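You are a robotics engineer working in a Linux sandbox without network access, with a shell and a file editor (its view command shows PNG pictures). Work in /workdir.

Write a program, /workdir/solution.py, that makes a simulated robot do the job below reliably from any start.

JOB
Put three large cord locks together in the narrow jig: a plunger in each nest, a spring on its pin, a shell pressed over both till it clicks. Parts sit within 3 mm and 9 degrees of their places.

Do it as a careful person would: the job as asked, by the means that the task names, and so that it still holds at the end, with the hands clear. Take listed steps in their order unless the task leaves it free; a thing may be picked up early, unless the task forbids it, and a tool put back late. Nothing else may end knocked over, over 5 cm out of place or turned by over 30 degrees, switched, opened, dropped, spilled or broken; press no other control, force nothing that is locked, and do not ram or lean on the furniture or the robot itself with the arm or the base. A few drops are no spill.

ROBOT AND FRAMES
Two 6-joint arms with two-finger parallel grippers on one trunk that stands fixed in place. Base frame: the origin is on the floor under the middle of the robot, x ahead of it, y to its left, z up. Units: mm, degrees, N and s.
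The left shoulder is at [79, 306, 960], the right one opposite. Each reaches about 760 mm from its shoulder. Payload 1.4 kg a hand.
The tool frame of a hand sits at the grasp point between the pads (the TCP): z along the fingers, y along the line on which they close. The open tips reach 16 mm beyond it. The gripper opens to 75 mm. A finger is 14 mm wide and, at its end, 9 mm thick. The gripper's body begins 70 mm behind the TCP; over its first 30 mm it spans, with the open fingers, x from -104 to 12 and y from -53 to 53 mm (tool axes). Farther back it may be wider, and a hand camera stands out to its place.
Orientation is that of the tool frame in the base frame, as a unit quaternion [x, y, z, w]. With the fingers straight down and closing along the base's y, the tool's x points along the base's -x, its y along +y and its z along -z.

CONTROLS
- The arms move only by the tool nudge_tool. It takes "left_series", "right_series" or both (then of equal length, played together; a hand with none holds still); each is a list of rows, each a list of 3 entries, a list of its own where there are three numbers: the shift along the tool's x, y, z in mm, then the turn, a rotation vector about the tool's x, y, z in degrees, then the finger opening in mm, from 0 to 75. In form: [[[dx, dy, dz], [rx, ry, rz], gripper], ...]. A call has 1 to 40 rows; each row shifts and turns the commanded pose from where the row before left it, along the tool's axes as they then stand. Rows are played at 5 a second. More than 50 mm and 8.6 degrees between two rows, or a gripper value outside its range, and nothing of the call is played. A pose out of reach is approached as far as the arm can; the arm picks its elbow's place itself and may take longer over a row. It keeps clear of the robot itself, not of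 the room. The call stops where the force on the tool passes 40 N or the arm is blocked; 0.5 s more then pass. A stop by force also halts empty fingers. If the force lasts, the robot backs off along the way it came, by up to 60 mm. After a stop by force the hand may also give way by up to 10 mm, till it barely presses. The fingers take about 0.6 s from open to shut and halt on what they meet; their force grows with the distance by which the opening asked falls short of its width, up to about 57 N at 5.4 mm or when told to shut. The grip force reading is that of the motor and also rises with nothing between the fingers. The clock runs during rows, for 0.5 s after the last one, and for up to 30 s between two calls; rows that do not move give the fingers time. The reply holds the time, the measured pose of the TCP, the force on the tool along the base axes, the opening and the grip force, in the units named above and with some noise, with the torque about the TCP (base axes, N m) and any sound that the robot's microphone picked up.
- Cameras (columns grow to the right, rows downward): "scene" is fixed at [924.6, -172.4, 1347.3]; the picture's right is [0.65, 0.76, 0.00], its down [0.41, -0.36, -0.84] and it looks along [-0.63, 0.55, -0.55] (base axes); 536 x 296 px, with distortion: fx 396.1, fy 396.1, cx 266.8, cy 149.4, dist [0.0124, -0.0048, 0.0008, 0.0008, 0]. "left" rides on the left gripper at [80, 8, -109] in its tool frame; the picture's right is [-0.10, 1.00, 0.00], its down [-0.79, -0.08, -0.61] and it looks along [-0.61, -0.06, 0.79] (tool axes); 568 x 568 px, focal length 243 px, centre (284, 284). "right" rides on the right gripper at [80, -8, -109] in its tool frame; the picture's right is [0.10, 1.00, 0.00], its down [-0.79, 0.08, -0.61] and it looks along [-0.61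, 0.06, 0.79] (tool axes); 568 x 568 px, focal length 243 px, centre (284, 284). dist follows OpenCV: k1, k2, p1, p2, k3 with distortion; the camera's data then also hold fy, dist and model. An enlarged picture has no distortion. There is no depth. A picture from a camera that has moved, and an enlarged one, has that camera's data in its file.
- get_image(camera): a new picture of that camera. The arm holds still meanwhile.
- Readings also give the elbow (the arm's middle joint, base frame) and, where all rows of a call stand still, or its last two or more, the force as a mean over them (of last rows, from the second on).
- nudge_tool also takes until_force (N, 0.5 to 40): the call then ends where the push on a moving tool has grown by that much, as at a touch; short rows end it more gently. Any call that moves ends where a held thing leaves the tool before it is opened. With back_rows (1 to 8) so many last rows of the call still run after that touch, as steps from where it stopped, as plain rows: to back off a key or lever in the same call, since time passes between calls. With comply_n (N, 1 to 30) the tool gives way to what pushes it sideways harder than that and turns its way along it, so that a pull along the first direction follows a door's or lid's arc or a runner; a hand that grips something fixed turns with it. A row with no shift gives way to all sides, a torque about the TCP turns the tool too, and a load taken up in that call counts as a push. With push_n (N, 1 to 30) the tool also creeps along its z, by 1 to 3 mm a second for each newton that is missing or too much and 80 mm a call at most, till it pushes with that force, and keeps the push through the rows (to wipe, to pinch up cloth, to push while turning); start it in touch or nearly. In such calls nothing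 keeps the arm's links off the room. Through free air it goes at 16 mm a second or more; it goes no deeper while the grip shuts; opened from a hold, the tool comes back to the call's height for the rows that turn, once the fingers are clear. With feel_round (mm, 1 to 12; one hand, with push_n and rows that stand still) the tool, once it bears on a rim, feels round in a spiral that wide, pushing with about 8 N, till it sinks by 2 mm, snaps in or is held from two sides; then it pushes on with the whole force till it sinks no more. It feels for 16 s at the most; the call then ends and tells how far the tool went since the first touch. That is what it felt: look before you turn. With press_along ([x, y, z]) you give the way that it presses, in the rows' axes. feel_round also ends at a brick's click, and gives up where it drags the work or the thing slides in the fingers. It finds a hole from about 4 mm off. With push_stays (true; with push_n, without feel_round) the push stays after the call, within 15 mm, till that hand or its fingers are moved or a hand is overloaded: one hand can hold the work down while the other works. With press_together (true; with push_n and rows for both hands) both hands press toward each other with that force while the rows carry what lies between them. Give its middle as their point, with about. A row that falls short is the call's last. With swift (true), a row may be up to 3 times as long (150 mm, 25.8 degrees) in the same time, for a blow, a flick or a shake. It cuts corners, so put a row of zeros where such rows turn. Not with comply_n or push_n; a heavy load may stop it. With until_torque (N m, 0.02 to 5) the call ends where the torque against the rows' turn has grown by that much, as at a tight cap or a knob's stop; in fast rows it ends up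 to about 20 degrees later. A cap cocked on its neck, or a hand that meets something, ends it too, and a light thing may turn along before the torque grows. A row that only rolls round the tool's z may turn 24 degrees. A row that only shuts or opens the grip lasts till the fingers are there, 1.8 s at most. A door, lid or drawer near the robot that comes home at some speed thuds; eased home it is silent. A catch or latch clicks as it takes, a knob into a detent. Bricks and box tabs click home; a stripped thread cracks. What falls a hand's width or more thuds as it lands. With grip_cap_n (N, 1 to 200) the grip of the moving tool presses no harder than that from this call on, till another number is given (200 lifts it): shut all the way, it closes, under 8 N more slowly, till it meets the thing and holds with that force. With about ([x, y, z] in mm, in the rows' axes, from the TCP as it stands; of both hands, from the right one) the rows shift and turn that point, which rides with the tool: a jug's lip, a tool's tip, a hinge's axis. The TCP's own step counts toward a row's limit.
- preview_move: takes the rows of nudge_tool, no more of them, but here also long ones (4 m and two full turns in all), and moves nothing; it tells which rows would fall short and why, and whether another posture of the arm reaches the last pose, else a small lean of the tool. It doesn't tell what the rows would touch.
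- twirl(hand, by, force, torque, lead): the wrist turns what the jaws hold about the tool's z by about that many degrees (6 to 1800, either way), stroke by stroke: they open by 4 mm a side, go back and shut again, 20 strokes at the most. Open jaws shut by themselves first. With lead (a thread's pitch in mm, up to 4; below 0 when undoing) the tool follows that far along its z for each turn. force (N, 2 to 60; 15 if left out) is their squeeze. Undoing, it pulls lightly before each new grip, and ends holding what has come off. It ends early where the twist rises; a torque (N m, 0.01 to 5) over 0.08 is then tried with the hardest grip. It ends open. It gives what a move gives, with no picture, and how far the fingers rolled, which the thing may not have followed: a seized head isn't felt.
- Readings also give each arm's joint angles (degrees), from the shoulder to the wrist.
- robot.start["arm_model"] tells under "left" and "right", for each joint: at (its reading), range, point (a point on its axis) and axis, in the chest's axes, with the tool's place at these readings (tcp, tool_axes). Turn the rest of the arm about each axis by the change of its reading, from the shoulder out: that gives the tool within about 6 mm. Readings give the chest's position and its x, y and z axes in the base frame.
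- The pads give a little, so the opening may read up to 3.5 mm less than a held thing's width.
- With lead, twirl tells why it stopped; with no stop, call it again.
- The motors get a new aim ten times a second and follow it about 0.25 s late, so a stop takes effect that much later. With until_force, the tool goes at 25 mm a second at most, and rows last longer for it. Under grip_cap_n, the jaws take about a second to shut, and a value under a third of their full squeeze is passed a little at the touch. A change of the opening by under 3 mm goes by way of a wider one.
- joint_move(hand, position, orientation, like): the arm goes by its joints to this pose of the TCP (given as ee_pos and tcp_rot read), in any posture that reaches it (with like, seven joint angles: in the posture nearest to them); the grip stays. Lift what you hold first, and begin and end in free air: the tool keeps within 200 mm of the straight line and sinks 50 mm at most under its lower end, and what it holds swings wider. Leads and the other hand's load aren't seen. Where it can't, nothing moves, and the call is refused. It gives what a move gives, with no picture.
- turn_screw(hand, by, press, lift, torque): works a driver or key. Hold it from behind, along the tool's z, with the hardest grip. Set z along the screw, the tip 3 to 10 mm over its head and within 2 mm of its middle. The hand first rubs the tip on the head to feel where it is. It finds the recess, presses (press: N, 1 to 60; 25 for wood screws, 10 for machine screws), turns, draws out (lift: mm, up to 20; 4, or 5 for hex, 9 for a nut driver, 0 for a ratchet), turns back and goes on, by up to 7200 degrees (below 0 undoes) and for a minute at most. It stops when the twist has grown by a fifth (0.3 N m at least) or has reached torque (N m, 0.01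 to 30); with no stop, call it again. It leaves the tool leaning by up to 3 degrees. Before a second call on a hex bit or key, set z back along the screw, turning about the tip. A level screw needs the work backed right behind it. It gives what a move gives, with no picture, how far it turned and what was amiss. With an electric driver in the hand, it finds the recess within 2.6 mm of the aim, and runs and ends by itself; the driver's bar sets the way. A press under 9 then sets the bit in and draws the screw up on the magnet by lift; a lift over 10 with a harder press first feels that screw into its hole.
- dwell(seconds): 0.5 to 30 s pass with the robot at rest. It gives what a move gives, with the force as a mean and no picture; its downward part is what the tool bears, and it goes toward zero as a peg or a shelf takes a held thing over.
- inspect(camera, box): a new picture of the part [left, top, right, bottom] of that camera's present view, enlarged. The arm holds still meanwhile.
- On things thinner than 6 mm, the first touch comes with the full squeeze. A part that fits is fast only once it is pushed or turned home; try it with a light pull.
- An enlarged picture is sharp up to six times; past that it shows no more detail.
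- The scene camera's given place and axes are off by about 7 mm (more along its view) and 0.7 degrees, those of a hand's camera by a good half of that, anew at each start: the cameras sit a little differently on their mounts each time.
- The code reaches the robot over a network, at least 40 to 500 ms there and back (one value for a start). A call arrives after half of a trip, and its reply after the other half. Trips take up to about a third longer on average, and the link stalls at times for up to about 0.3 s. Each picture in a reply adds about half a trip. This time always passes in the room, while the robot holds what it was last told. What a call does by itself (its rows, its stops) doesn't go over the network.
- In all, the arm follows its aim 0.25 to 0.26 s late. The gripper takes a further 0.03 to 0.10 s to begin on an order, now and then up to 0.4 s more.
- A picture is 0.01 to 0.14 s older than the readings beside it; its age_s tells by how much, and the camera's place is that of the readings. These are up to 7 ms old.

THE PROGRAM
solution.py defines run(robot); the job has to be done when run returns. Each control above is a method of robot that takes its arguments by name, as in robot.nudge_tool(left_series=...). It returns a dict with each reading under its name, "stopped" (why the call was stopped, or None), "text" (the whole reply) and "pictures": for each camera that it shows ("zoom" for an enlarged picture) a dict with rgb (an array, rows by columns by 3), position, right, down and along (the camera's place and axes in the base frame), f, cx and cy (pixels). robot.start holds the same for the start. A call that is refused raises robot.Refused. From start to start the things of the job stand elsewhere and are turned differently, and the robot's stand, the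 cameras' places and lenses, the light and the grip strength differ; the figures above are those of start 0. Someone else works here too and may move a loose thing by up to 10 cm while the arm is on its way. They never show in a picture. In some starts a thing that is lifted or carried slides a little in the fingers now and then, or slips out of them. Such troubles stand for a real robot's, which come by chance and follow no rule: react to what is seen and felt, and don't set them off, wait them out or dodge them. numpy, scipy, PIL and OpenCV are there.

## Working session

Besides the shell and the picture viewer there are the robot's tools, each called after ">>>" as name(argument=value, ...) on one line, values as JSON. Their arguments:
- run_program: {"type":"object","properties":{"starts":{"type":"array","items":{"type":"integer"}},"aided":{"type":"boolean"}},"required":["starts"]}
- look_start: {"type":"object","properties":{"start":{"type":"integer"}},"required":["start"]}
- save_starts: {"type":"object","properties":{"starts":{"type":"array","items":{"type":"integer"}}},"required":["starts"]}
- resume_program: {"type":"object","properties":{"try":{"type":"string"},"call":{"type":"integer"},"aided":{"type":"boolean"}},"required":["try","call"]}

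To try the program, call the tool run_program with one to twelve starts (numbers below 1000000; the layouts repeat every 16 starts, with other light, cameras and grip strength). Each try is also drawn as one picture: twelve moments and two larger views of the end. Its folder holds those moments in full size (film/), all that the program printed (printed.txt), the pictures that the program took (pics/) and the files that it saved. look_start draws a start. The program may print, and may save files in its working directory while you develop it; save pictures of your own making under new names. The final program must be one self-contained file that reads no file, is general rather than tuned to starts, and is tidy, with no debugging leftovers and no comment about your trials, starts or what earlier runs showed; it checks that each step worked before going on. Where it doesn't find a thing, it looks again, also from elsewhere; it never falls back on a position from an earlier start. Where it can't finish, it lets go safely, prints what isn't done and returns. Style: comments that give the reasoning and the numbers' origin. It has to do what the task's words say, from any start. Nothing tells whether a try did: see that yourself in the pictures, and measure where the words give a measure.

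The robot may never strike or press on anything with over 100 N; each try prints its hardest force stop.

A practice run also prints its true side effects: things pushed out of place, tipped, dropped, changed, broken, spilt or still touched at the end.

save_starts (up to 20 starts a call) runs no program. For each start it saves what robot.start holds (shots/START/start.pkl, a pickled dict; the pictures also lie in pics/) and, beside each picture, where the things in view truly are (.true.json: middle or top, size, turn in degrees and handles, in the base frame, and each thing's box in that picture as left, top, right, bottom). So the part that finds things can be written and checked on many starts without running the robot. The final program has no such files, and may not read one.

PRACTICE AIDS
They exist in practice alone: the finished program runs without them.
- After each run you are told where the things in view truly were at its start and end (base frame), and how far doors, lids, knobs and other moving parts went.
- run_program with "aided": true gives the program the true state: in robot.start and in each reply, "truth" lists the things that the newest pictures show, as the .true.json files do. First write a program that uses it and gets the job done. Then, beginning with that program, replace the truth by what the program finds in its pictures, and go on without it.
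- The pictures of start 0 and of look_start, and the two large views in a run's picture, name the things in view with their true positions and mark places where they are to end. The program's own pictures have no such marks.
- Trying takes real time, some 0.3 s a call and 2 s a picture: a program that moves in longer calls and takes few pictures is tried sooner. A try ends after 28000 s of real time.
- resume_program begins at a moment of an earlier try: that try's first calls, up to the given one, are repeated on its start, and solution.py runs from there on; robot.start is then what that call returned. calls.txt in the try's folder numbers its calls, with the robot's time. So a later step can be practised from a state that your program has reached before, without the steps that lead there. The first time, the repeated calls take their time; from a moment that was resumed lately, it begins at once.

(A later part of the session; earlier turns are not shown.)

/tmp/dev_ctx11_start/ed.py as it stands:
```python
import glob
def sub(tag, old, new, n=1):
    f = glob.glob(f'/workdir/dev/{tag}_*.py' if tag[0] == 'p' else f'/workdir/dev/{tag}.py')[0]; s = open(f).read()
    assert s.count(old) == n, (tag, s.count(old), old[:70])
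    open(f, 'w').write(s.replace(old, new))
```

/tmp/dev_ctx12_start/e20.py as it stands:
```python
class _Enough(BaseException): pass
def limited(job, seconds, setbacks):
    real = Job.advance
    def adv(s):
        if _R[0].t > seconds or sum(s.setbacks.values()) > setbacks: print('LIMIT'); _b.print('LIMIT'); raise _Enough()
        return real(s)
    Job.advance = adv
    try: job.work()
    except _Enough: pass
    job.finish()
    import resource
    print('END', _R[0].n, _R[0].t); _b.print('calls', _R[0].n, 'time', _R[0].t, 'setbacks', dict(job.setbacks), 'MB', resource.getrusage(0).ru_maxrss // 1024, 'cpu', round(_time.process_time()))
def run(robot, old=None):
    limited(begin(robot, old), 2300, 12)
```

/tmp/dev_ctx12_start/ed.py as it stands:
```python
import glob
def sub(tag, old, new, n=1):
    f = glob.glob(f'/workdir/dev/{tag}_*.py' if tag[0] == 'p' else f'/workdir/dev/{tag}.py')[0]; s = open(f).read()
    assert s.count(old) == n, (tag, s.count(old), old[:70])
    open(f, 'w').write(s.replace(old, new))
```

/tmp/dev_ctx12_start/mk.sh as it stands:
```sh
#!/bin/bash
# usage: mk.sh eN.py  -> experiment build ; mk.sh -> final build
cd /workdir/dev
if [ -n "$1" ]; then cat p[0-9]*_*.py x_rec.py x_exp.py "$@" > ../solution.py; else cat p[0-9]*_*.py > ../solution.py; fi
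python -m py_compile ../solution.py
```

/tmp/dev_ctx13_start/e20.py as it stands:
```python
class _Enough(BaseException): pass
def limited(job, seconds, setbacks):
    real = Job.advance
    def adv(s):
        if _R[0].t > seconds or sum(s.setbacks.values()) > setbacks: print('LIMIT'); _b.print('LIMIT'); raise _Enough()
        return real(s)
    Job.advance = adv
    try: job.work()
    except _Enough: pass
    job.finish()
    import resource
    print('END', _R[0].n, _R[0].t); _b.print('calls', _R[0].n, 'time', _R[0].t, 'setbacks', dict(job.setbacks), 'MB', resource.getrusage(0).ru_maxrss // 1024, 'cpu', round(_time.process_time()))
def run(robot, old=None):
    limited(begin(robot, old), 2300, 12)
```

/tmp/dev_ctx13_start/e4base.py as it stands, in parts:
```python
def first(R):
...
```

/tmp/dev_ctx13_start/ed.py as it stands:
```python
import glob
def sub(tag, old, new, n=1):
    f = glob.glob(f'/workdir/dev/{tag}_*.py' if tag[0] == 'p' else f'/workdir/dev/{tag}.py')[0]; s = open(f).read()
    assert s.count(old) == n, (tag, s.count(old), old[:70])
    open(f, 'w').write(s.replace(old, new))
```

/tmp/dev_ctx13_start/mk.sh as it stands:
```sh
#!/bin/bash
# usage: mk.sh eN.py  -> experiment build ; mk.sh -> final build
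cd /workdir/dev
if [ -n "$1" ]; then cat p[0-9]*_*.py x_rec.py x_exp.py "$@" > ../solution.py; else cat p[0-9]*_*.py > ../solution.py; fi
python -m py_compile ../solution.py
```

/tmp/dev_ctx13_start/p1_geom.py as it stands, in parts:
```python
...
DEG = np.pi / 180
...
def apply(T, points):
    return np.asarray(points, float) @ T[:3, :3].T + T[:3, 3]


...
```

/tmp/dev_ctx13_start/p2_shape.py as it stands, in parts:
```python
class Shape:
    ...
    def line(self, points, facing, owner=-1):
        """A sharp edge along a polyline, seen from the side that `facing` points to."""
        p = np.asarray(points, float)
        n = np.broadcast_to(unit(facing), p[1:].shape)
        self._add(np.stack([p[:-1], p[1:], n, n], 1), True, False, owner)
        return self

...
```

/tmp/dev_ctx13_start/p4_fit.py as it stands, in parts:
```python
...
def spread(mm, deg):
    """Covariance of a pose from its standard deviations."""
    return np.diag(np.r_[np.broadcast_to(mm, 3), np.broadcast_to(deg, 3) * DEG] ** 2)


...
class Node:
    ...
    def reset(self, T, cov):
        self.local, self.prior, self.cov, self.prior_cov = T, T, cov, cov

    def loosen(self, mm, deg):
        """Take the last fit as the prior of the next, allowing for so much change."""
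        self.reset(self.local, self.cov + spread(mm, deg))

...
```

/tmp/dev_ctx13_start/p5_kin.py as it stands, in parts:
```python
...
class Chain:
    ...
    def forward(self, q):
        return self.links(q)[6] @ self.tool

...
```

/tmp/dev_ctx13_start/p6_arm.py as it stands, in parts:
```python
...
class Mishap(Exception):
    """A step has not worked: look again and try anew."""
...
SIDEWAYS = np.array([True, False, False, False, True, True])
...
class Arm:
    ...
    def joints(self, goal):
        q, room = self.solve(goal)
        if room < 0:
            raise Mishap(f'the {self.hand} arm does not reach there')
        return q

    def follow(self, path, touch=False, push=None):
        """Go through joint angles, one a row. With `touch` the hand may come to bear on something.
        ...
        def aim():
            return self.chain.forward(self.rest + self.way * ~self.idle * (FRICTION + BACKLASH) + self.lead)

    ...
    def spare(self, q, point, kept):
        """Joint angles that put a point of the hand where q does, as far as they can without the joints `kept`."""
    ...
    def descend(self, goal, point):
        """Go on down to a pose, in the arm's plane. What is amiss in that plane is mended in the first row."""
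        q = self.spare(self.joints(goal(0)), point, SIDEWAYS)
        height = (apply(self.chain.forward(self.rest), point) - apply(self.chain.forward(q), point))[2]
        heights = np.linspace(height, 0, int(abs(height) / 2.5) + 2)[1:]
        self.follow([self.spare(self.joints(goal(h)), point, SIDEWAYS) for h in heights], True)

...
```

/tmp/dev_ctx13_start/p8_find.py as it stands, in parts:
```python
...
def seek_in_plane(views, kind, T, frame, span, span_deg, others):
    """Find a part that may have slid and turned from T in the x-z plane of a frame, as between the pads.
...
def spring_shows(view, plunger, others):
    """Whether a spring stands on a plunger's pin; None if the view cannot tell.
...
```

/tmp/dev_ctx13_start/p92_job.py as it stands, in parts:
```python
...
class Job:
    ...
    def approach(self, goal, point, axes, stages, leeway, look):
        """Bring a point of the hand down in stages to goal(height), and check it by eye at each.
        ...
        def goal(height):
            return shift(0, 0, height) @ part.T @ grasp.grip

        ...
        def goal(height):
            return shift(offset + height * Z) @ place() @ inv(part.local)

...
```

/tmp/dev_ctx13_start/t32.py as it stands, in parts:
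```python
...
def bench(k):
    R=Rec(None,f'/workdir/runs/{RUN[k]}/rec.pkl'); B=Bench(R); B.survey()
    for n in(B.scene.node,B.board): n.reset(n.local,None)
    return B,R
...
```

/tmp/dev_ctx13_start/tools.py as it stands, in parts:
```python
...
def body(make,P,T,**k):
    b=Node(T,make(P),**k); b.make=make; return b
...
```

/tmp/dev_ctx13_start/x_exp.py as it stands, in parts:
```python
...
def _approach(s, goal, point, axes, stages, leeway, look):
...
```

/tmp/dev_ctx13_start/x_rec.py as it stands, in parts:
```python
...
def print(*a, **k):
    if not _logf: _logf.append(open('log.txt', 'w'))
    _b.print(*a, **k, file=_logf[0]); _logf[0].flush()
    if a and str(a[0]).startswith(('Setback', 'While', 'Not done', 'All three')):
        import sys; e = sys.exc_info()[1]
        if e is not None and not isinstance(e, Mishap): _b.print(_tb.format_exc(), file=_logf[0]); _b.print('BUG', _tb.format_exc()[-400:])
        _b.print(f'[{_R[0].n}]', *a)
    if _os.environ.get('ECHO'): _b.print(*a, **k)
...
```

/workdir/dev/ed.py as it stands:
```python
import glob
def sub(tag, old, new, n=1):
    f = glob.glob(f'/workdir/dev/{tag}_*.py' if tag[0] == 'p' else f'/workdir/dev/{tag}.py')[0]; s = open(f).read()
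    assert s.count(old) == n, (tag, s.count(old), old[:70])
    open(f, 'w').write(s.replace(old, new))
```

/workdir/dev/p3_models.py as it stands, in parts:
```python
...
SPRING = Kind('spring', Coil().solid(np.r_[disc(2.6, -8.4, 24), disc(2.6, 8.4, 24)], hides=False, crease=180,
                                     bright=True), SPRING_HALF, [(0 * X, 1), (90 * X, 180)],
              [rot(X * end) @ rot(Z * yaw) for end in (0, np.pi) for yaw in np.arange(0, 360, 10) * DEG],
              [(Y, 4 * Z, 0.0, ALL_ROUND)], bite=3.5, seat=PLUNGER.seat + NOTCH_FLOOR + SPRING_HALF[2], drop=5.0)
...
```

View /workdir/pics/m.png

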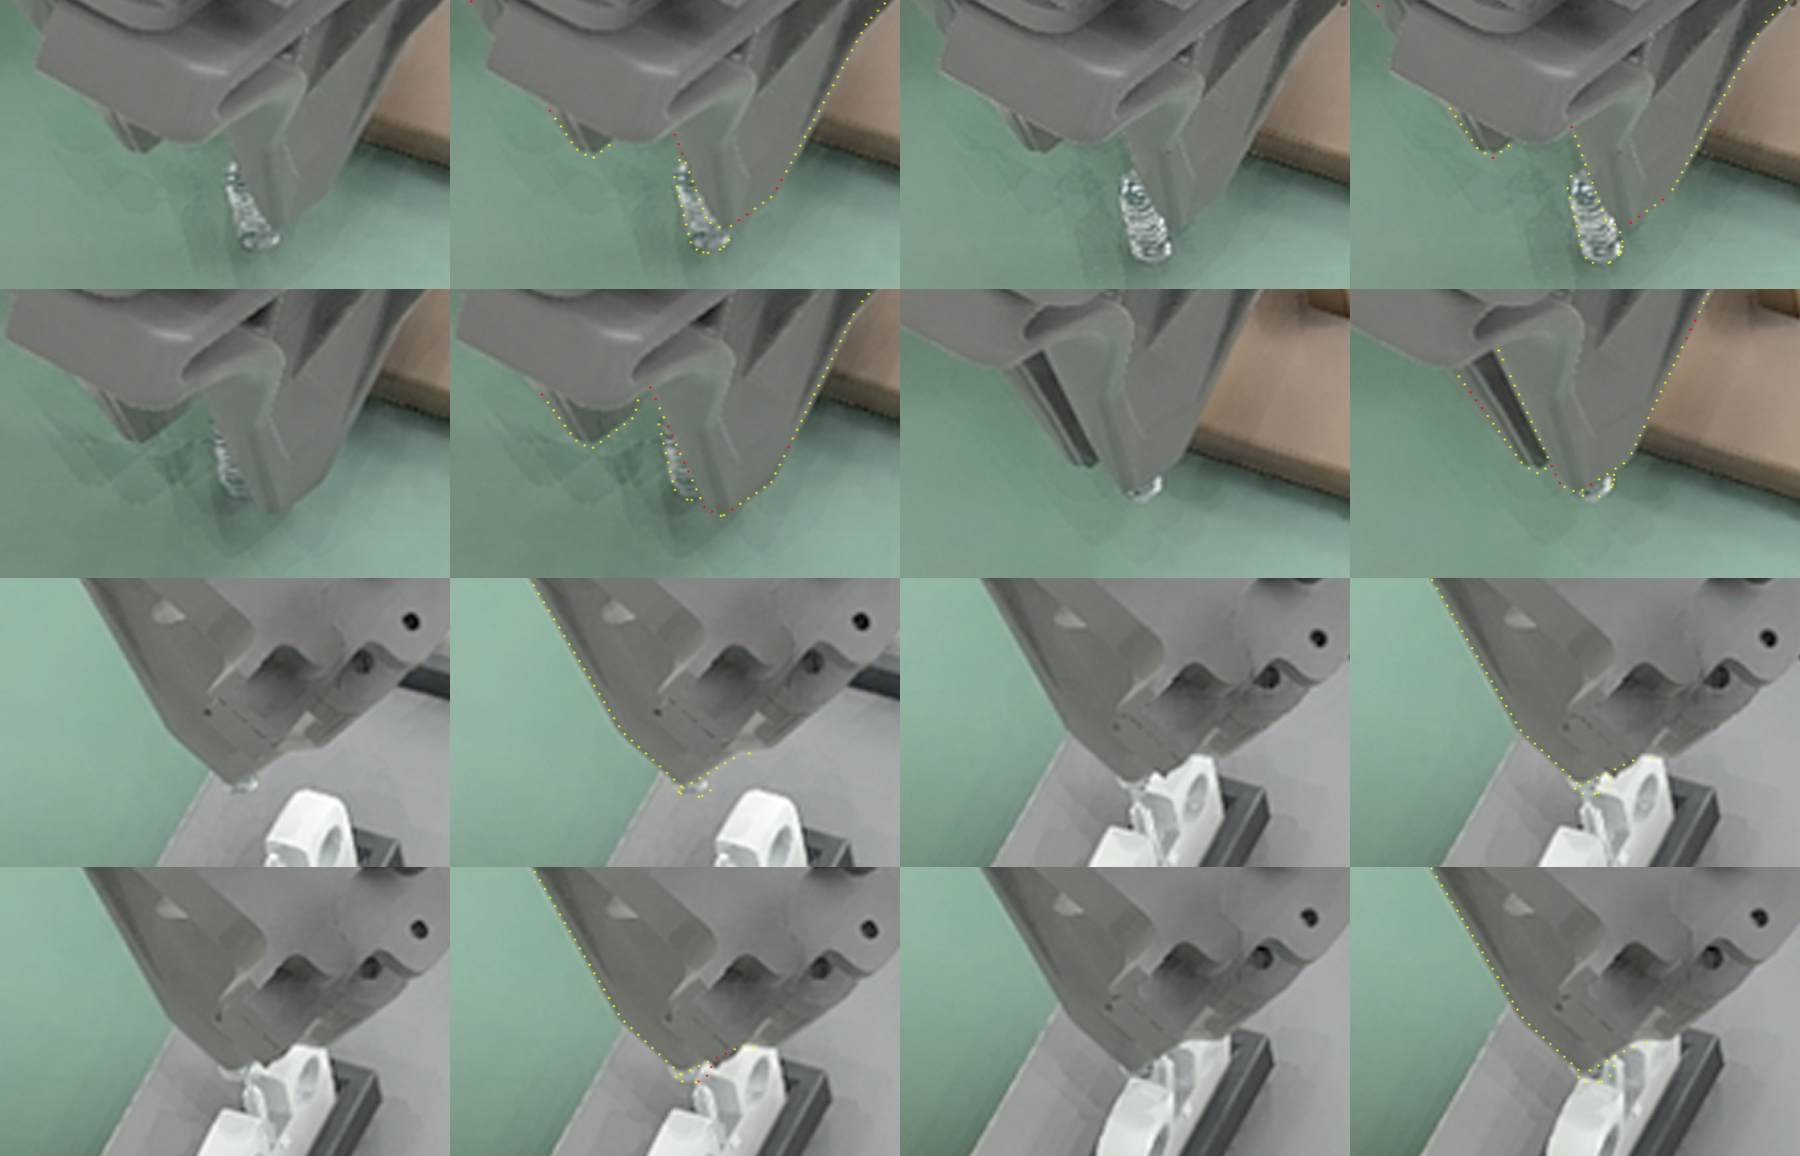

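```bash
cd /workdir/dev; ls -d ../runs/03*; cat e32.py; for r in ../runs/033*; do echo $r; cut -c1-200 $r/log.txt | grep -v "obs\|fix\|found" | tail -70; done
```

```text
../runs/030_start0
../runs/030_start1
../runs/031_start0
../runs/031_start16
../runs/032_start0
../runs/032_start16
../runs/033_start0
../runs/033_start16
def choose(B, arm, tilt, skew):
    spots = B.spots(15, 30); Ts = []
    seen = B.scene.whole.inside(B.scene.whole.project(spots), 20) & ~hidden(spots, B.scene.node.T[:3, 3], [B.jig, B.board, *B.furniture])
    for spot in spots[seen]:
        for yaw in (-0.5, -0.25, 0, 0.25, 0.5):
            R = rot(Z * (heading(spot - arm.chain.points[0]) + yaw)) @ rot(Y * (180 - tilt) * DEG) @ rot(Z * skew * DEG)
            T = pose(R, spot - R @ (FINGER_TIP * Z)); low = min(apply(T, np.array([[80, 8, -109], [80, -8, -109]]))[:, 2].min() - 21, lowest(T, finger_shape(16)))
            Ts.append(shift(0, 0, TABLE - low) @ T)
    Ts = np.array(Ts); q, room = arm.chain.inverse(Ts); sp = B.space(); sp2 = Space([], sp.planes[1:])
    cam = (Ts @ [80, 0, -109, 1])[:, :3]
    merit = np.minimum(room / DEG, 15) + np.minimum(sp2.hand(Ts, hand_balls(16), 40).min(0), sp.links(arm.chain, q) + 20) - 200 * (room < 8 * DEG) - 2 * np.maximum(np.abs(95 - q[:, 2] / DEG) - 45, 0) - 200 * (outside(prism(B.jig.T, *MAT, (0, 500)), cam) > -40)
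    print('q', (q[merit.argmax()] / DEG).round(), merit.max())
    return Ts[merit.argmax()]
def run(robot, old=None):
    job = begin(robot, old); B = job.bench; B.survey(); B.review(0)
    A = abs(robot.start['pictures']['scene']['position'][0] - 924.6) < 1
    arm = job.arm = B.arms[0]; B.introduce(arm); arm.opening = 16
    for tilt, skew in ([(54, 0), (60, 0), (66, 0), (72, 0)] if A else [(57, 0), (63, 0), (66, 25), (66, -25)]):
        try:
            T = choose(B, arm, tilt, skew)
            job.hover(T, 30); job.watch([])
            arm.land(shift(0, 0, 14) @ T, 16 * Z, 3); job.watch([])
            for k in range(25):
                arm.slide(-2 * Z); rep = _R[0].last[2]
                if arm.load > 5 or lowest(arm.tool.T, finger_shape(16)) < TABLE + 3: break
            job.watch([]); t = arm.tool.T
            print(f'T {tilt} {skew} tilt {np.arccos(-t[2, 2]) / DEG:.1f} y_z {np.arcsin(t[2, 1]) / DEG:.1f} tcp {t[2, 3] - TABLE:.2f} tip {lowest(t, finger_shape(16)) - TABLE:.2f} ball', (apply(t, np.array([[80, 8, -109], [80, -8, -109]]))[:, 2] - 21 - TABLE).round(1), 'F', arm.force, 'M', (t[:3, :3].T @ rep['left_ft_torque']).round(2))
            arm.rise(40)
        except Mishap as e:
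            print('Setback:', e); arm.rise(40)
    B.park()
../runs/033_start0
   grip 1 14 14.0 
   grip 4 14 14.2 
survey 11 [452. 464. 740.] board [   1.7 -139.2   -0. ] leaflet [ -8.  144.4   0. ] cpu 13
review t=11
  note 27 cpu 17 unsure set()
q [  8.  52.  97. -17. 118.  23.] 26.375111227045295
   slide 37 [-0. -0. -2.] [-5.1 -0.2  2.6] None
   slide 38 [-0. -0. -2.] [-0.5  0.6  3.2] None
   slide 39 [-0. -0. -2.] [-0.6 -0.1  2.9] None
   slide 40 [-0. -0. -2.] [-6.1  1.3  4.1] None
   slide 41 [-0. -0. -2.] [-4.3  0.4  2.8] None
   slide 42 [-0. -0. -2.] [-3.5  0.2  2.8] None
   slide 43 [-0. -0. -2.] [-3.3  0.   2.6] None
   slide 44 [-0. -0. -2.] [-6.2  1.   3.6] None
   slide 45 [-0. -0. -2.] [-3.9  1.4  3.5] None
   slide 46 [-0. -0. -2.] [-5.6  0.7  3. ] None
T 54 0 tilt 54.8 y_z -1.0 tcp 17.38 tip 3.11 ball [-6.4 -6.1] F [-5.6  0.7  3. ] M [-0.02  0.06 -0.02]
q [ 17.  36. 139. -53. 108.  10.] 28.762984662249238
   slide 57 [-0. -0. -2.] [0.3 0.5 2.6] None
   slide 58 [-0. -0. -2.] [-2.6  1.5  4.2] None
   slide 59 [-0. -0. -2.] [-2.6  0.2  2.9] None
   slide 60 [-0. -0. -2.] [-1.1  0.1  3.3] None
   slide 61 [-0. -0. -2.] [-1.4  0.4  3.5] None
   slide 62 [-0. -0. -2.] [-1.9  1.2  3.2] None
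   slide 63 [-0. -0. -2.] [-2.9 -0.2  3.6] None
   slide 64 [-0. -0. -2.] [-3.2 -0.1  4.1] None
   slide 65 [-0. -0. -2.] [-0.7 -0.1  4.1] None
   slide 66 [-0. -0. -2.] [ 0.6 -0.2  3.5] None
   slide 67 [-0. -0. -2.] [-3.3  0.2  8.2] None
T 60 0 tilt 60.5 y_z -0.5 tcp 28.94 tip 15.78 ball [-8.  -7.8] F [-3.3  0.2  8.2] M [-0.05  0.85  0.01]
q [ 21.  35. 142. -56. 128.  20.] 34.09866191779992
   slide 78 [-0. -0. -2.] [-3.5  2.   3.7] None
   slide 79 [-0. -0. -2.] [-2.3  2.1  4.3] None
   slide 80 [-0. -0. -2.] [-2.8  0.8  3.9] None
   slide 81 [-0. -0. -2.] [-1.4  0.   3.3] None
   slide 82 [-0. -0. -2.] [ 0.1 -0.6  2.5] None
   slide 83 [-0. -0. -2.] [-2.8  1.   4.1] None
   slide 84 [-0. -0. -2.] [-0.7 -0.2  4.1] None
   slide 85 [-0. -0. -2.] [-1.7 -0.5  3.7] None
   slide 86 [-0. -0. -2.] [-2.   0.2  3.5] None
   slide 87 [-0. -0. -2.] [-3.3  0.6  8.1] None
T 66 0 tilt 66.3 y_z 0.0 tcp 45.10 tip 33.23 ball [-5.4 -5.5] F [-3.3  0.6  8.1] M [-0.03  0.79 -0.  ]
q [ 23.  35. 148. -69. 131.  17.] 31.7607229868548
   slide 98 [-0. -0. -2.] [-2.8  1.2  4. ] None
   slide 99 [-0. -0. -2.] [-1.7  1.2  3.8] None
   slide 100 [-0. -0. -2.] [-0.2 -0.3  3.8] None
   slide 101 [-0. -0. -2.] [-2.6  0.5  3.7] None
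   slide 102 [-0. -0. -2.] [-2.9  0.2  2.8] None
   slide 103 [-0. -0. -2.] [-1.2 -0.1  4.7] None
   slide 104 [-0. -0. -2.] [-2.2  0.6  4.4] None
   slide 105 [-0. -0. -2.] [-1.7 -1.   3.8] None
   slide 106 [-0. -0. -2.] [-0.5 -0.9  4.1] None
   slide 107 [-0. -0. -2.] [-1.8 -1.1  7.5] None
   slide 108 [-0. -0. -2.] [-6.1 -0.6 18.5] None
T 72 0 tilt 72.0 y_z -0.2 tcp 60.08 tip 49.44 ball [-3.4 -3.3] F [-6.1 -0.6 18.5] M [0.03 3.13 0.11]
../runs/033_start16
   grip 1 14 13.8 
   grip 4 14 13.6 
survey 11 [458. 462. 740.] board [   1.4 -139.1    0. ] leaflet [ -7.7 144.6   0. ] cpu 13
review t=12
  note 27 cpu 20 unsure set()
q [ 16.  37. 135. -47. 107.  11.] 27.240786855484856
   slide 37 [-0. -0. -2.] [-3.1  0.   3.6] None
   slide 38 [-0. -0. -2.] [-1.2 -0.1  4. ] None
   slide 39 [-0. -0. -2.] [-2.1  0.3  4. ] None
   slide 40 [-0. -0. -2.] [-2.2  0.7  3.6] None
   slide 41 [-0. -0. -2.] [-4.5  0.8  3.4] None
   slide 42 [-0. -0. -2.] [-2.5 -0.1  3.6] None
   slide 43 [-0. -0. -2.] [-2.6 -0.4  3.7] None
   slide 44 [-0. -0. -2.] [-3.3 -0.5  3. ] None
   slide 45 [-0. -0. -2.] [-3.  -0.2  3.1] None
   slide 46 [-0. -0. -2.] [-3.   1.4  4.1] None
   slide 47 [-0. -0. -2.] [-2.7  0.6  3.1] None
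   slide 48 [-0. -0. -2.] [-6.7  2.3 10.6] None
T 57 0 tilt 56.6 y_z 0.3 tcp 19.79 tip 5.96 ball [-8.  -8.1] F [-6.7  2.3 10.6] M [0.01 1.17 0.02]
q [ 20.  35. 139. -50. 126.  22.] 30.888790376719967
   slide 59 [-0. -0. -2.] [-3.8  0.9  3.2] None
   slide 60 [-0. -0. -2.] [-1.8  1.   3.9] None
   slide 61 [-0. -0. -2.] [-3.7  1.7  3.5] None
   slide 62 [-0. -0. -2.] [-2.6 -0.2  3.9] None
   slide 63 [-0. -0. -2.] [-3.1  0.3  3.7] None
   slide 64 [-0. -0. -2.] [-1.7  0.1  4.5] None
   slide 65 [-0. -0. -2.] [-2.7 -0.1  3.2] None
   slide 66 [-0. -0. -2.] [-2.5 -0.1  3.9] None
   slide 67 [-0. -0. -2.] [-2.1  0.5  3.4] None
   slide 68 [-0. -0. -2.] [-2.2  0.1  4. ] None
   slide 69 [-0. -0. -2.] [-4.7  1.   9.8] None
T 63 0 tilt 63.0 y_z -0.1 tcp 36.41 tip 23.83 ball [-6.4 -6.4] F [-4.7  1.   9.8] M [-0.03  1.21  0.09]
q [ 31.  38. 138. -54. 130.  -3.] 32.31095032980002
   slide 80 [-0. -0. -2.] [-2.3  1.4  3.9] None
   slide 81 [-0. -0. -2.] [-1.7  1.2  3.4] None
   slide 82 [-0. -0. -2.] [-2.6  1.7  3.4] None
   slide 83 [-0. -0. -2.] [-1.9  1.3  3.4] None
   slide 84 [-0. -0. -2.] [-3.3  1.8  5.6] None
   slide 85 [-0. -0. -2.] [-2.1  1.7  3.7] None
   slide 86 [-0. -0. -2.] [-1.4  0.6  3.4] None
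   slide 87 [-0. -0. -2.] [-3.1  0.7  3.9] None
   slide 88 [-0. -0. -2.] [-2.6  1.6  3.8] None
   slide 89 [-0. -0. -2.] [-2.9  1.5  3.6] None
   slide 90 [-0. -0. -2.] [-2.   1.2  4.3] None
   slide 91 [-0. -0. -2.] [-1.7  1.3  4.4] None
   slide 92 [-0. -0. -2.] [-2.8  1.   4.5] None
   slide 93 [-0. -0. -2.] [-3.6 -0.4 11.2] None
T 66 25 tilt 65.7 y_z 23.8 tcp 33.91 tip 18.14 ball [ -4.5 -10.9] F [-3.6 -0.4 11.2] M [0.22 1.29 0.12]
q [  5.  53. 100. -35. 122.  41.] 31.151703269639583
   slide 104 [-0. -0. -2.] [-4.  -0.9  2.6] None
   slide 105 [-0. -0. -2.] [-1.4 -0.2  3.4] None
   slide 106 [-0. -0. -2.] [-1.6 -0.2  2.8] None
   slide 107 [-0. -0. -2.] [-3.1 -0.3  2.8] None
   slide 108 [-0. -0. -2.] [-4.7 -0.2  2.4] None
   slide 109 [-0. -0. -2.] [-6.1  0.7  3.6] None
   slide 110 [-0. -0. -2.] [-5.4  0.2  2.4] None
   slide 111 [-0. -0. -2.] [-4.8  0.1  3.9] None
   slide 112 [-0. -0. -2.] [-4.9  0.6  3.7] None
   slide 113 [-0. -0. -2.] [-6.2 -0.5  2.8] None
   slide 114 [-0. -0. -2.] [-4.4 -0.6  4.5] None
   slide 115 [-0. -0. -2.] [-7.4  0.4  7.8] None
   slide 116 [-0. -0. -2.] [-9.1  0.2 12. ] None
T 66 -25 tilt 65.7 y_z -23.2 tcp 39.90 tip 24.19 ball [-5.2  1.1] F [-9.1  0.2 12. ] M [-0.33  1.73  0.17]
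```

```bash
cd /workdir/dev; cat > /tmp/e1.py <<'EOF'
from ed import sub
sub('p6', '''            self.follow([*self.line(self.rest, path[0], 8), *path[1:]])
''', '''            self.follow([*self.line(self.rest, path[0], 8), *path[1:], *SETTLE * [path[-1]]])
''')
sub('p6', '''    def descend(self, goal, point):
        """Go on down to a pose, in the arm's plane. What is amiss in that plane is mended in the first row."""
        q = self.spare(self.joints(goal(0)), point, SIDEWAYS)
        height = (apply(self.chain.forward(self.rest), point) - apply(self.chain.forward(q), point))[2]
        heights = np.linspace(height, 0, int(abs(height) / 2.5) + 2)[1:]
        self.follow([self.spare(self.joints(goal(h)), point, SIDEWAYS) for h in heights], True)
''', '''    def descend(self, goal, point, pace):
        """Go on down to a pose in the arm's plane, `pace` mm a row. What is amiss in that plane is mended first.

        The joints lag unequally: at 2.5 mm a row the tool bows outward by a millimetre or two.
        """
        q = self.spare(self.joints(goal(0)), point, SIDEWAYS)
        height = (apply(self.chain.forward(self.rest), point) - apply(self.chain.forward(q), point))[2]
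        heights = np.linspace(max(height - 1, 0), 0, int(abs(height) / pace) + 1)
        path = [self.spare(self.joints(goal(h)), point, SIDEWAYS) for h in heights]
        self.follow([*SETTLE * path[:1], *path, *SETTLE * path[-1:]], True)
''')
sub('p6', '''# A load of so many N''', '''# The sticky joints creep on for so many more rows than a call waits by itself.
SETTLE = 2
# A load of so many N''')
sub('p92', '''    def approach(self, goal, point, axes, stages, leeway, look):''', '''    def approach(self, goal, point, axes, stages, leeway, pace, look):''')
sub('p92', '''aim(height + above), point)''', '''aim(height + above), point, pace)''')
sub('p92', '''min(0.3 * play, 1.0),
''', '''min(0.3 * play, 1.0), 1.5,
''')
sub('p92', '''stages, leeway, look):
                return
        raise Mishap(f'the {part.kind.name} did not go in')''', '''stages, leeway, 0.6, look):
                self.bias[arm] += outward / 2
                return
        raise Mishap(f'the {part.kind.name} did not go in')''')
sub('p92', '''            offset = outward * out + sideways''', '''            offset = (self.bias[arm] + outward) * out + sideways''')
sub('p92', '''# plunger from 0.9 mm across the jig and 2.5 mm along it. A blocked hand gives way outward by itself.
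SEARCH = (0, 0), (-0.7, 0), (0.7, 0), (0, 0), (0, -1.2), (0, 1.2), (-1.6, 0), (1.6, 0)
''', '''# plunger from 0.9 mm across the jig and 2.5 mm along it. A hand that touches gives way outward
# by itself, so it is better to err inward.
SEARCH = (0, 0), (-1.1, 0), (1.0, 0), (-2.2, 0), (-0.5, -1.2), (-0.5, 1.2), (0, 0), (2.0, 0)
''')
sub('p92', '''        self.failed = [] ''', '''        self.bias = dict.fromkeys(self.bench.arms, -0.5)      # mm outward: where the search has ended so far
        self.failed = [] ''')
sub('x_exp', '''def _approach(s, goal, point, axes, stages, leeway, look):''', '''def _approach(s, goal, point, axes, stages, leeway, pace, look):''')
sub('x_exp', '''stages, leeway, lk)''', '''stages, leeway, pace, lk)''')
sub('x_exp', '''    if not r: print('   BLOCKED')''', '''    if not r: print('   BLOCKED')
    if s.held: print(f'   bias {s.bias[arm]:.1f}')''')
EOF
PYTHONPATH=. python /tmp/e1.py; cat /tmp/t36_all.txt
```

```text
5: l2p2h2l1p1h1l0p0h0 [0s] pl2:ly 54/54 c9 | sp2:lx 54/54 c6 | sh2*:ly 21/21 c15 [11s] | sh2:ly 56/56 c11 | pl1:ly 42/42 c1 | sp1:ly 42/42 c3 | sh1*:ry 24/24 c7 [11s] | sh1:ly 45/45 c3 | pl0R:ly 33/33 c18 [23s] | SHOVE right c61 tilt 48 tip [0.9 2.3 6.7] stroke [ 17. -22.   0.] [10s] | sp0*R:rx 45/45 c39 [11s] | sp0:lx 51/39 c7 | sh0:lx 48/48 c7 | 
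4: l2p2h2l1p1h1l0p0h0 [1s] pl2:ly 51/51 c5 | sp2:ly 51/51 c2 | sh2:ly 54/54 c5 | pl1:rx 45/45 c8 | sp1:ly 39/39 c1 | sh1:ly 51/51 c4 | pl0R:ly 31/32 c17 [27s] | sp0:ry 42/42 c5 | sh0:ly 27/27 c3 | 
15: l2p2h2l1p1h1l0p0h0 [1s] pl2:ly 48/48 c2 | sp2:lx 48/48 c2 | sh2:rx 39/39 c8 | pl1:ly 33/33 c0 | sp1:ry 45/45 c1 | sh1:ly 36/36 c2 | pl0*R:ry 55/53 c24 [25s] | pl0:ly 30/30 c0 | sp0:ry 42/42 c6 | sh0:rx 36/36 c8 | 
12: l0p0h0l1l2p1p2h1h2 [1s] pl0:lx 27/27 c5 | sp0:lx 30/30 c0 | sh0:lx 27/27 c5 | pl1:lx 33/33 c7 | pl2*:ry 57/57 c20 [18s] | pl2:lx 39/39 c6 | sp1:lx 36/36 c0 | sp2:lx 42/42 c1 | sh1:lx 33/33 c7 | sh2*:lx 30/30 c33 [17s] | sh2*:rx 60/30 c21 [12s] | sh2:lx 39/39 c6 | 
3: l0p0h0l1l2p1p2h1h2 [1s] pl0:rx 33/33 c5 | sp0:lx 18/18 c0 | sh0:ly 21/21 c1 | pl1:rx 33/33 c5 | pl2*:ry 57/33 c14 [25s] | pl2:ly 39/39 c1 | sp1:ly 24/24 c0 | sp2:rx 39/39 c1 | sh1:ly 45/45 c4 | sh2:rx 33/33 c9 | 
14: l0p0h0l1l2p1p2h1h2 [2s] pl0:ly 24/24 c0 | sp0:lx 18/18 c0 | sh0:ly 18/18 c1 | pl1*:ly 21/21 c16 [20s] | pl1:ly 36/54 c8 | pl2R:ly 38/37 c17 [23s] | sp1:ly 21/21 c0 | sp2:lx 33/33 c4 | sh1:ly 30/30 c2 | sh2:ly 36/36 c4 | 
```

```bash
cd /workdir/dev; cat > /tmp/e1.py <<'EOF'
from ed import sub
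sub('p92', '''            cov = spread(0.05, 0.1)
''', '''            cov = spread([0.4, 0.05, 0.4], 0.1)
''')
sub('p92', '''            # It may slide and turn between the pads, but hardly any other way.
            body.loosen(np.array([0.4, 0.03, 0.4]) * (1 + shaken), np.array([0.1, 1.5, 0.1]) * (1 + shaken))
''', '''            # It may slide and turn between the pads. Held by its round ends, it may also roll between them.
            cov, thin = spread([0.4, 0.03, 0.4], [0.1, 1.5, 0.1]), body.local[:3, 1]
            cov[3:, 3:] += np.outer(thin, thin) * (0.5 * DEG * (body.kind is not SPRING)) ** 2
            body.reset(body.local, body.cov + cov * (1 + shaken) ** 2)
''')
sub('p92', '''            share, T = seek_in_plane(views, held.kind, held.T, arm.tool.T, 10, 48,
                                     [t for t in bench.things if t is not held])
''', '''            frames = [arm.tool.T] + [held.T] * int(held.kind is not SPRING and abs(held.local[1, 1]) < 0.5)
            share, T = max((seek_in_plane(views, held.kind, held.T, frame, 10, 48, bench.besides(held))
                            for frame in frames), key=lambda found: found[0])
''')
sub('p92', '''spring_shows(view, below[0], [t for t in bench.things if t is not below[0]])''', '''spring_shows(view, below[0], bench.besides(below[0]))''')
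sub('p91', '''    def loose(self, kind):''', '''    def besides(self, *parts):
        return [t for t in self.things if t not in parts]

    def loose(self, kind):''')
sub('p91', '''            others = [t for t in self.things if t is not part]
''', '''            others = self.besides(part)
''')
sub('p91', '''[t for t in self.things if t not in before.values()]''', '''self.besides(*before.values())''')
sub('p92', '''for _ in range(4)):
            raise Mishap(f'the fingers''', '''for _ in range(3)):
            raise Mishap(f'the fingers''')
sub('p92', '''costs += 1 + 3 * (other''', '''costs += 1 + 5 * (other''')
EOF
PYTHONPATH=. python /tmp/e1.py; sed -i 's/limited(begin(robot, old), 2300, 12)/limited(begin(robot, old), 2300, 9)/' e20.py; ./mk.sh e20.py; cat /tmp/t36_all.txt | tail -n +7
```

```text
7: l0p0h0l1l2p1p2h1h2 [1s] pl0:ry 45/45 c3 | sp0:rx 39/39 c1 | sh0:ry 48/48 c4 | pl1:ry 33/33 c3 | pl2*:rz 51/39 c29 [31s] | pl2:ry 33/57 c7 | sp1:rx 33/33 c1 | sp2:rx 39/39 c2 | sh1:ry 42/42 c4 | sh2:rx 48/48 c7 | 
```

>>> run_program(starts=[53,60])

```text
start 53: the program ran to its end; ended at 1462 s after 643 calls; force stops 0; side effects: none; picture: runs/034_start53/film.png
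truly, at the start (base frame, mm): large lock plunger middle [422.0, 15.0, 752.0], turned -127.0 degrees; large lock plunger middle [437.0, -49.0, 752.0], turned -170.0 degrees; large lock plunger middle [564.0, 52.0, 761.0], turned -53.0 degrees; large lock shell middle [515.0, -166.0, 754.0], turned -119.0 degrees; large lock shell middle [557.0, -192.0, 754.0], turned 111.0 degrees; large lock shell middle [414.0, 72.0, 754.0], turned -75.0 degrees; buckle prong half middle [247.0, 155.0, 746.0], turned -53.0 degrees; buckle socket half middle [312.0, 223.0, 746.0], turned -43.0 degrees; buckle prong half middle [181.0, 220.0, 746.0], turned -51.0 degrees; buckle socket half middle [247.0, 288.0, 746.0], turned -37.0 degrees; buckle socket half middle [182.0, 353.0, 746.0], turned -40.0 degrees; lock parts board middle [587.0, -15.0, 756.0], turned -41.0 degrees
truly, at the end (base frame, mm): large lock plunger middle [656.0, 73.0, 770.0], turned -45.0 degrees; large lock spring middle [607.0, 121.0, 781.0], turned 142.0 degrees; large lock plunger middle [704.0, 25.0, 770.0], turned 135.0 degrees; large lock plunger middle [608.0, 121.0, 770.0], turned -45.0 degrees; large lock shell middle [608.0, 121.0, 779.0], turned -45.0 degrees; large lock shell middle [656.0, 73.0, 779.0], turned 135.0 degrees; large lock shell middle [704.0, 25.0, 779.0], turned -45.0 degrees; leaflet middle [448.0, 554.0, 873.0], turned -45.0 degrees; buckle socket half middle [182.0, 353.0, 746.0], turned -40.0 degrees; buckle socket half middle [247.0, 288.0, 746.0], turned -37.0 degrees; buckle prong half middle [181.0, 220.0, 746.0], turned -51.0 degrees; buckle socket half middle [312.0, 223.0, 746.0], turned -43.0 degrees
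truly, parts that move: first sideboard drawer slides from 0 (shut) to 300 (open) mm: 0 at the start, 0 to 0 on the way, 0 at the end; first sideboard door turns from 0 (shut) to 88 (open) degrees: 0 at the start, 0 to 0 on the way, 0 at the end
[458] Setback: the fingers did not get round the spring
[465] Setback: the spring is hidden from both cameras
[472] Setback: the spring does not lie where it was seen
[643] All three cord locks are put together.
calls 643 time 1462.2 setbacks {0: 3} MB 333 cpu 498

start 60: the program ran to its end; ended at 1014 s after 514 calls; force stops 0; side effects: none; picture: runs/034_start60/film.png
truly, at the start (base frame, mm): large lock plunger middle [371.0, -52.0, 752.0], turned -81.0 degrees; large lock plunger middle [379.0, 11.0, 752.0], turned 36.0 degrees; large lock plunger middle [524.0, -145.0, 752.0], turned 161.0 degrees; large lock shell middle [391.0, 192.0, 754.0], turned -98.0 degrees; large lock shell middle [565.0, 174.0, 746.0], turned 91.0 degrees; large lock shell middle [342.0, 73.0, 754.0], turned 42.0 degrees; buckle prong half middle [384.0, 435.0, 746.0], turned -98.0 degrees; buckle prong half middle [384.0, 527.0, 746.0], turned -96.0 degrees; buckle prong half middle [384.0, 621.0, 746.0], turned -90.0 degrees; buckle socket half middle [478.0, 437.0, 746.0], turned -88.0 degrees; buckle socket half middle [478.0, 529.0, 746.0], turned -82.0 degrees; buckle socket half middle [478.0, 621.0, 746.0], turned -85.0 degrees; buckle socket half middle [479.0, 713.0, 746.0], turned -81.0 degrees; first sideboard drawer middle [672.0, -385.0, 914.0], slid to 0.0 (shut 0.0, open 300.0); mug middle [680.0, -580.0, 1107.0], turned -140.0 degrees
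truly, at the end (base frame, mm): large lock plunger middle [615.0, 88.0, 770.0], turned -90.0 degrees; large lock spring middle [615.0, 20.0, 781.0], turned -164.0 degrees; large lock plunger middle [615.0, 155.0, 770.0], turned 89.0 degrees; large lock plunger middle [615.0, 19.0, 770.0], turned -90.0 degrees; large lock shell middle [615.0, 88.0, 779.0], turned -90.0 degrees; large lock shell middle [615.0, 19.0, 779.0], turned 90.0 degrees; large lock shell middle [615.0, 155.0, 779.0], turned 89.0 degrees; buckle prong half middle [384.0, 527.0, 746.0], turned -96.0 degrees; buckle prong half middle [384.0, 435.0, 746.0], turned -98.0 degrees; buckle prong half middle [384.0, 621.0, 746.0], turned -90.0 degrees; buckle socket half middle [478.0, 529.0, 746.0], turned -82.0 degrees; buckle socket half middle [478.0, 437.0, 746.0], turned -88.0 degrees; buckle socket half middle [478.0, 621.0, 746.0], turned -85.0 degrees
truly, parts that move: first sideboard drawer slides from 0 (shut) to 300 (open) mm: 0 at the start, 0 to 0 on the way, 0 at the end; first sideboard door turns from 0 (shut) to 88 (open) degrees: 0 at the start, 0 to 0 on the way, 0 at the end
[168] Setback: no clear way was found for the right arm
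[170] Setback: no clear way was found for the right arm
[172] Setback: no clear way was found for the right arm
[514] All three cord locks are put together.
calls 514 time 1014.1 setbacks {2: 3} MB 278 cpu 388
```

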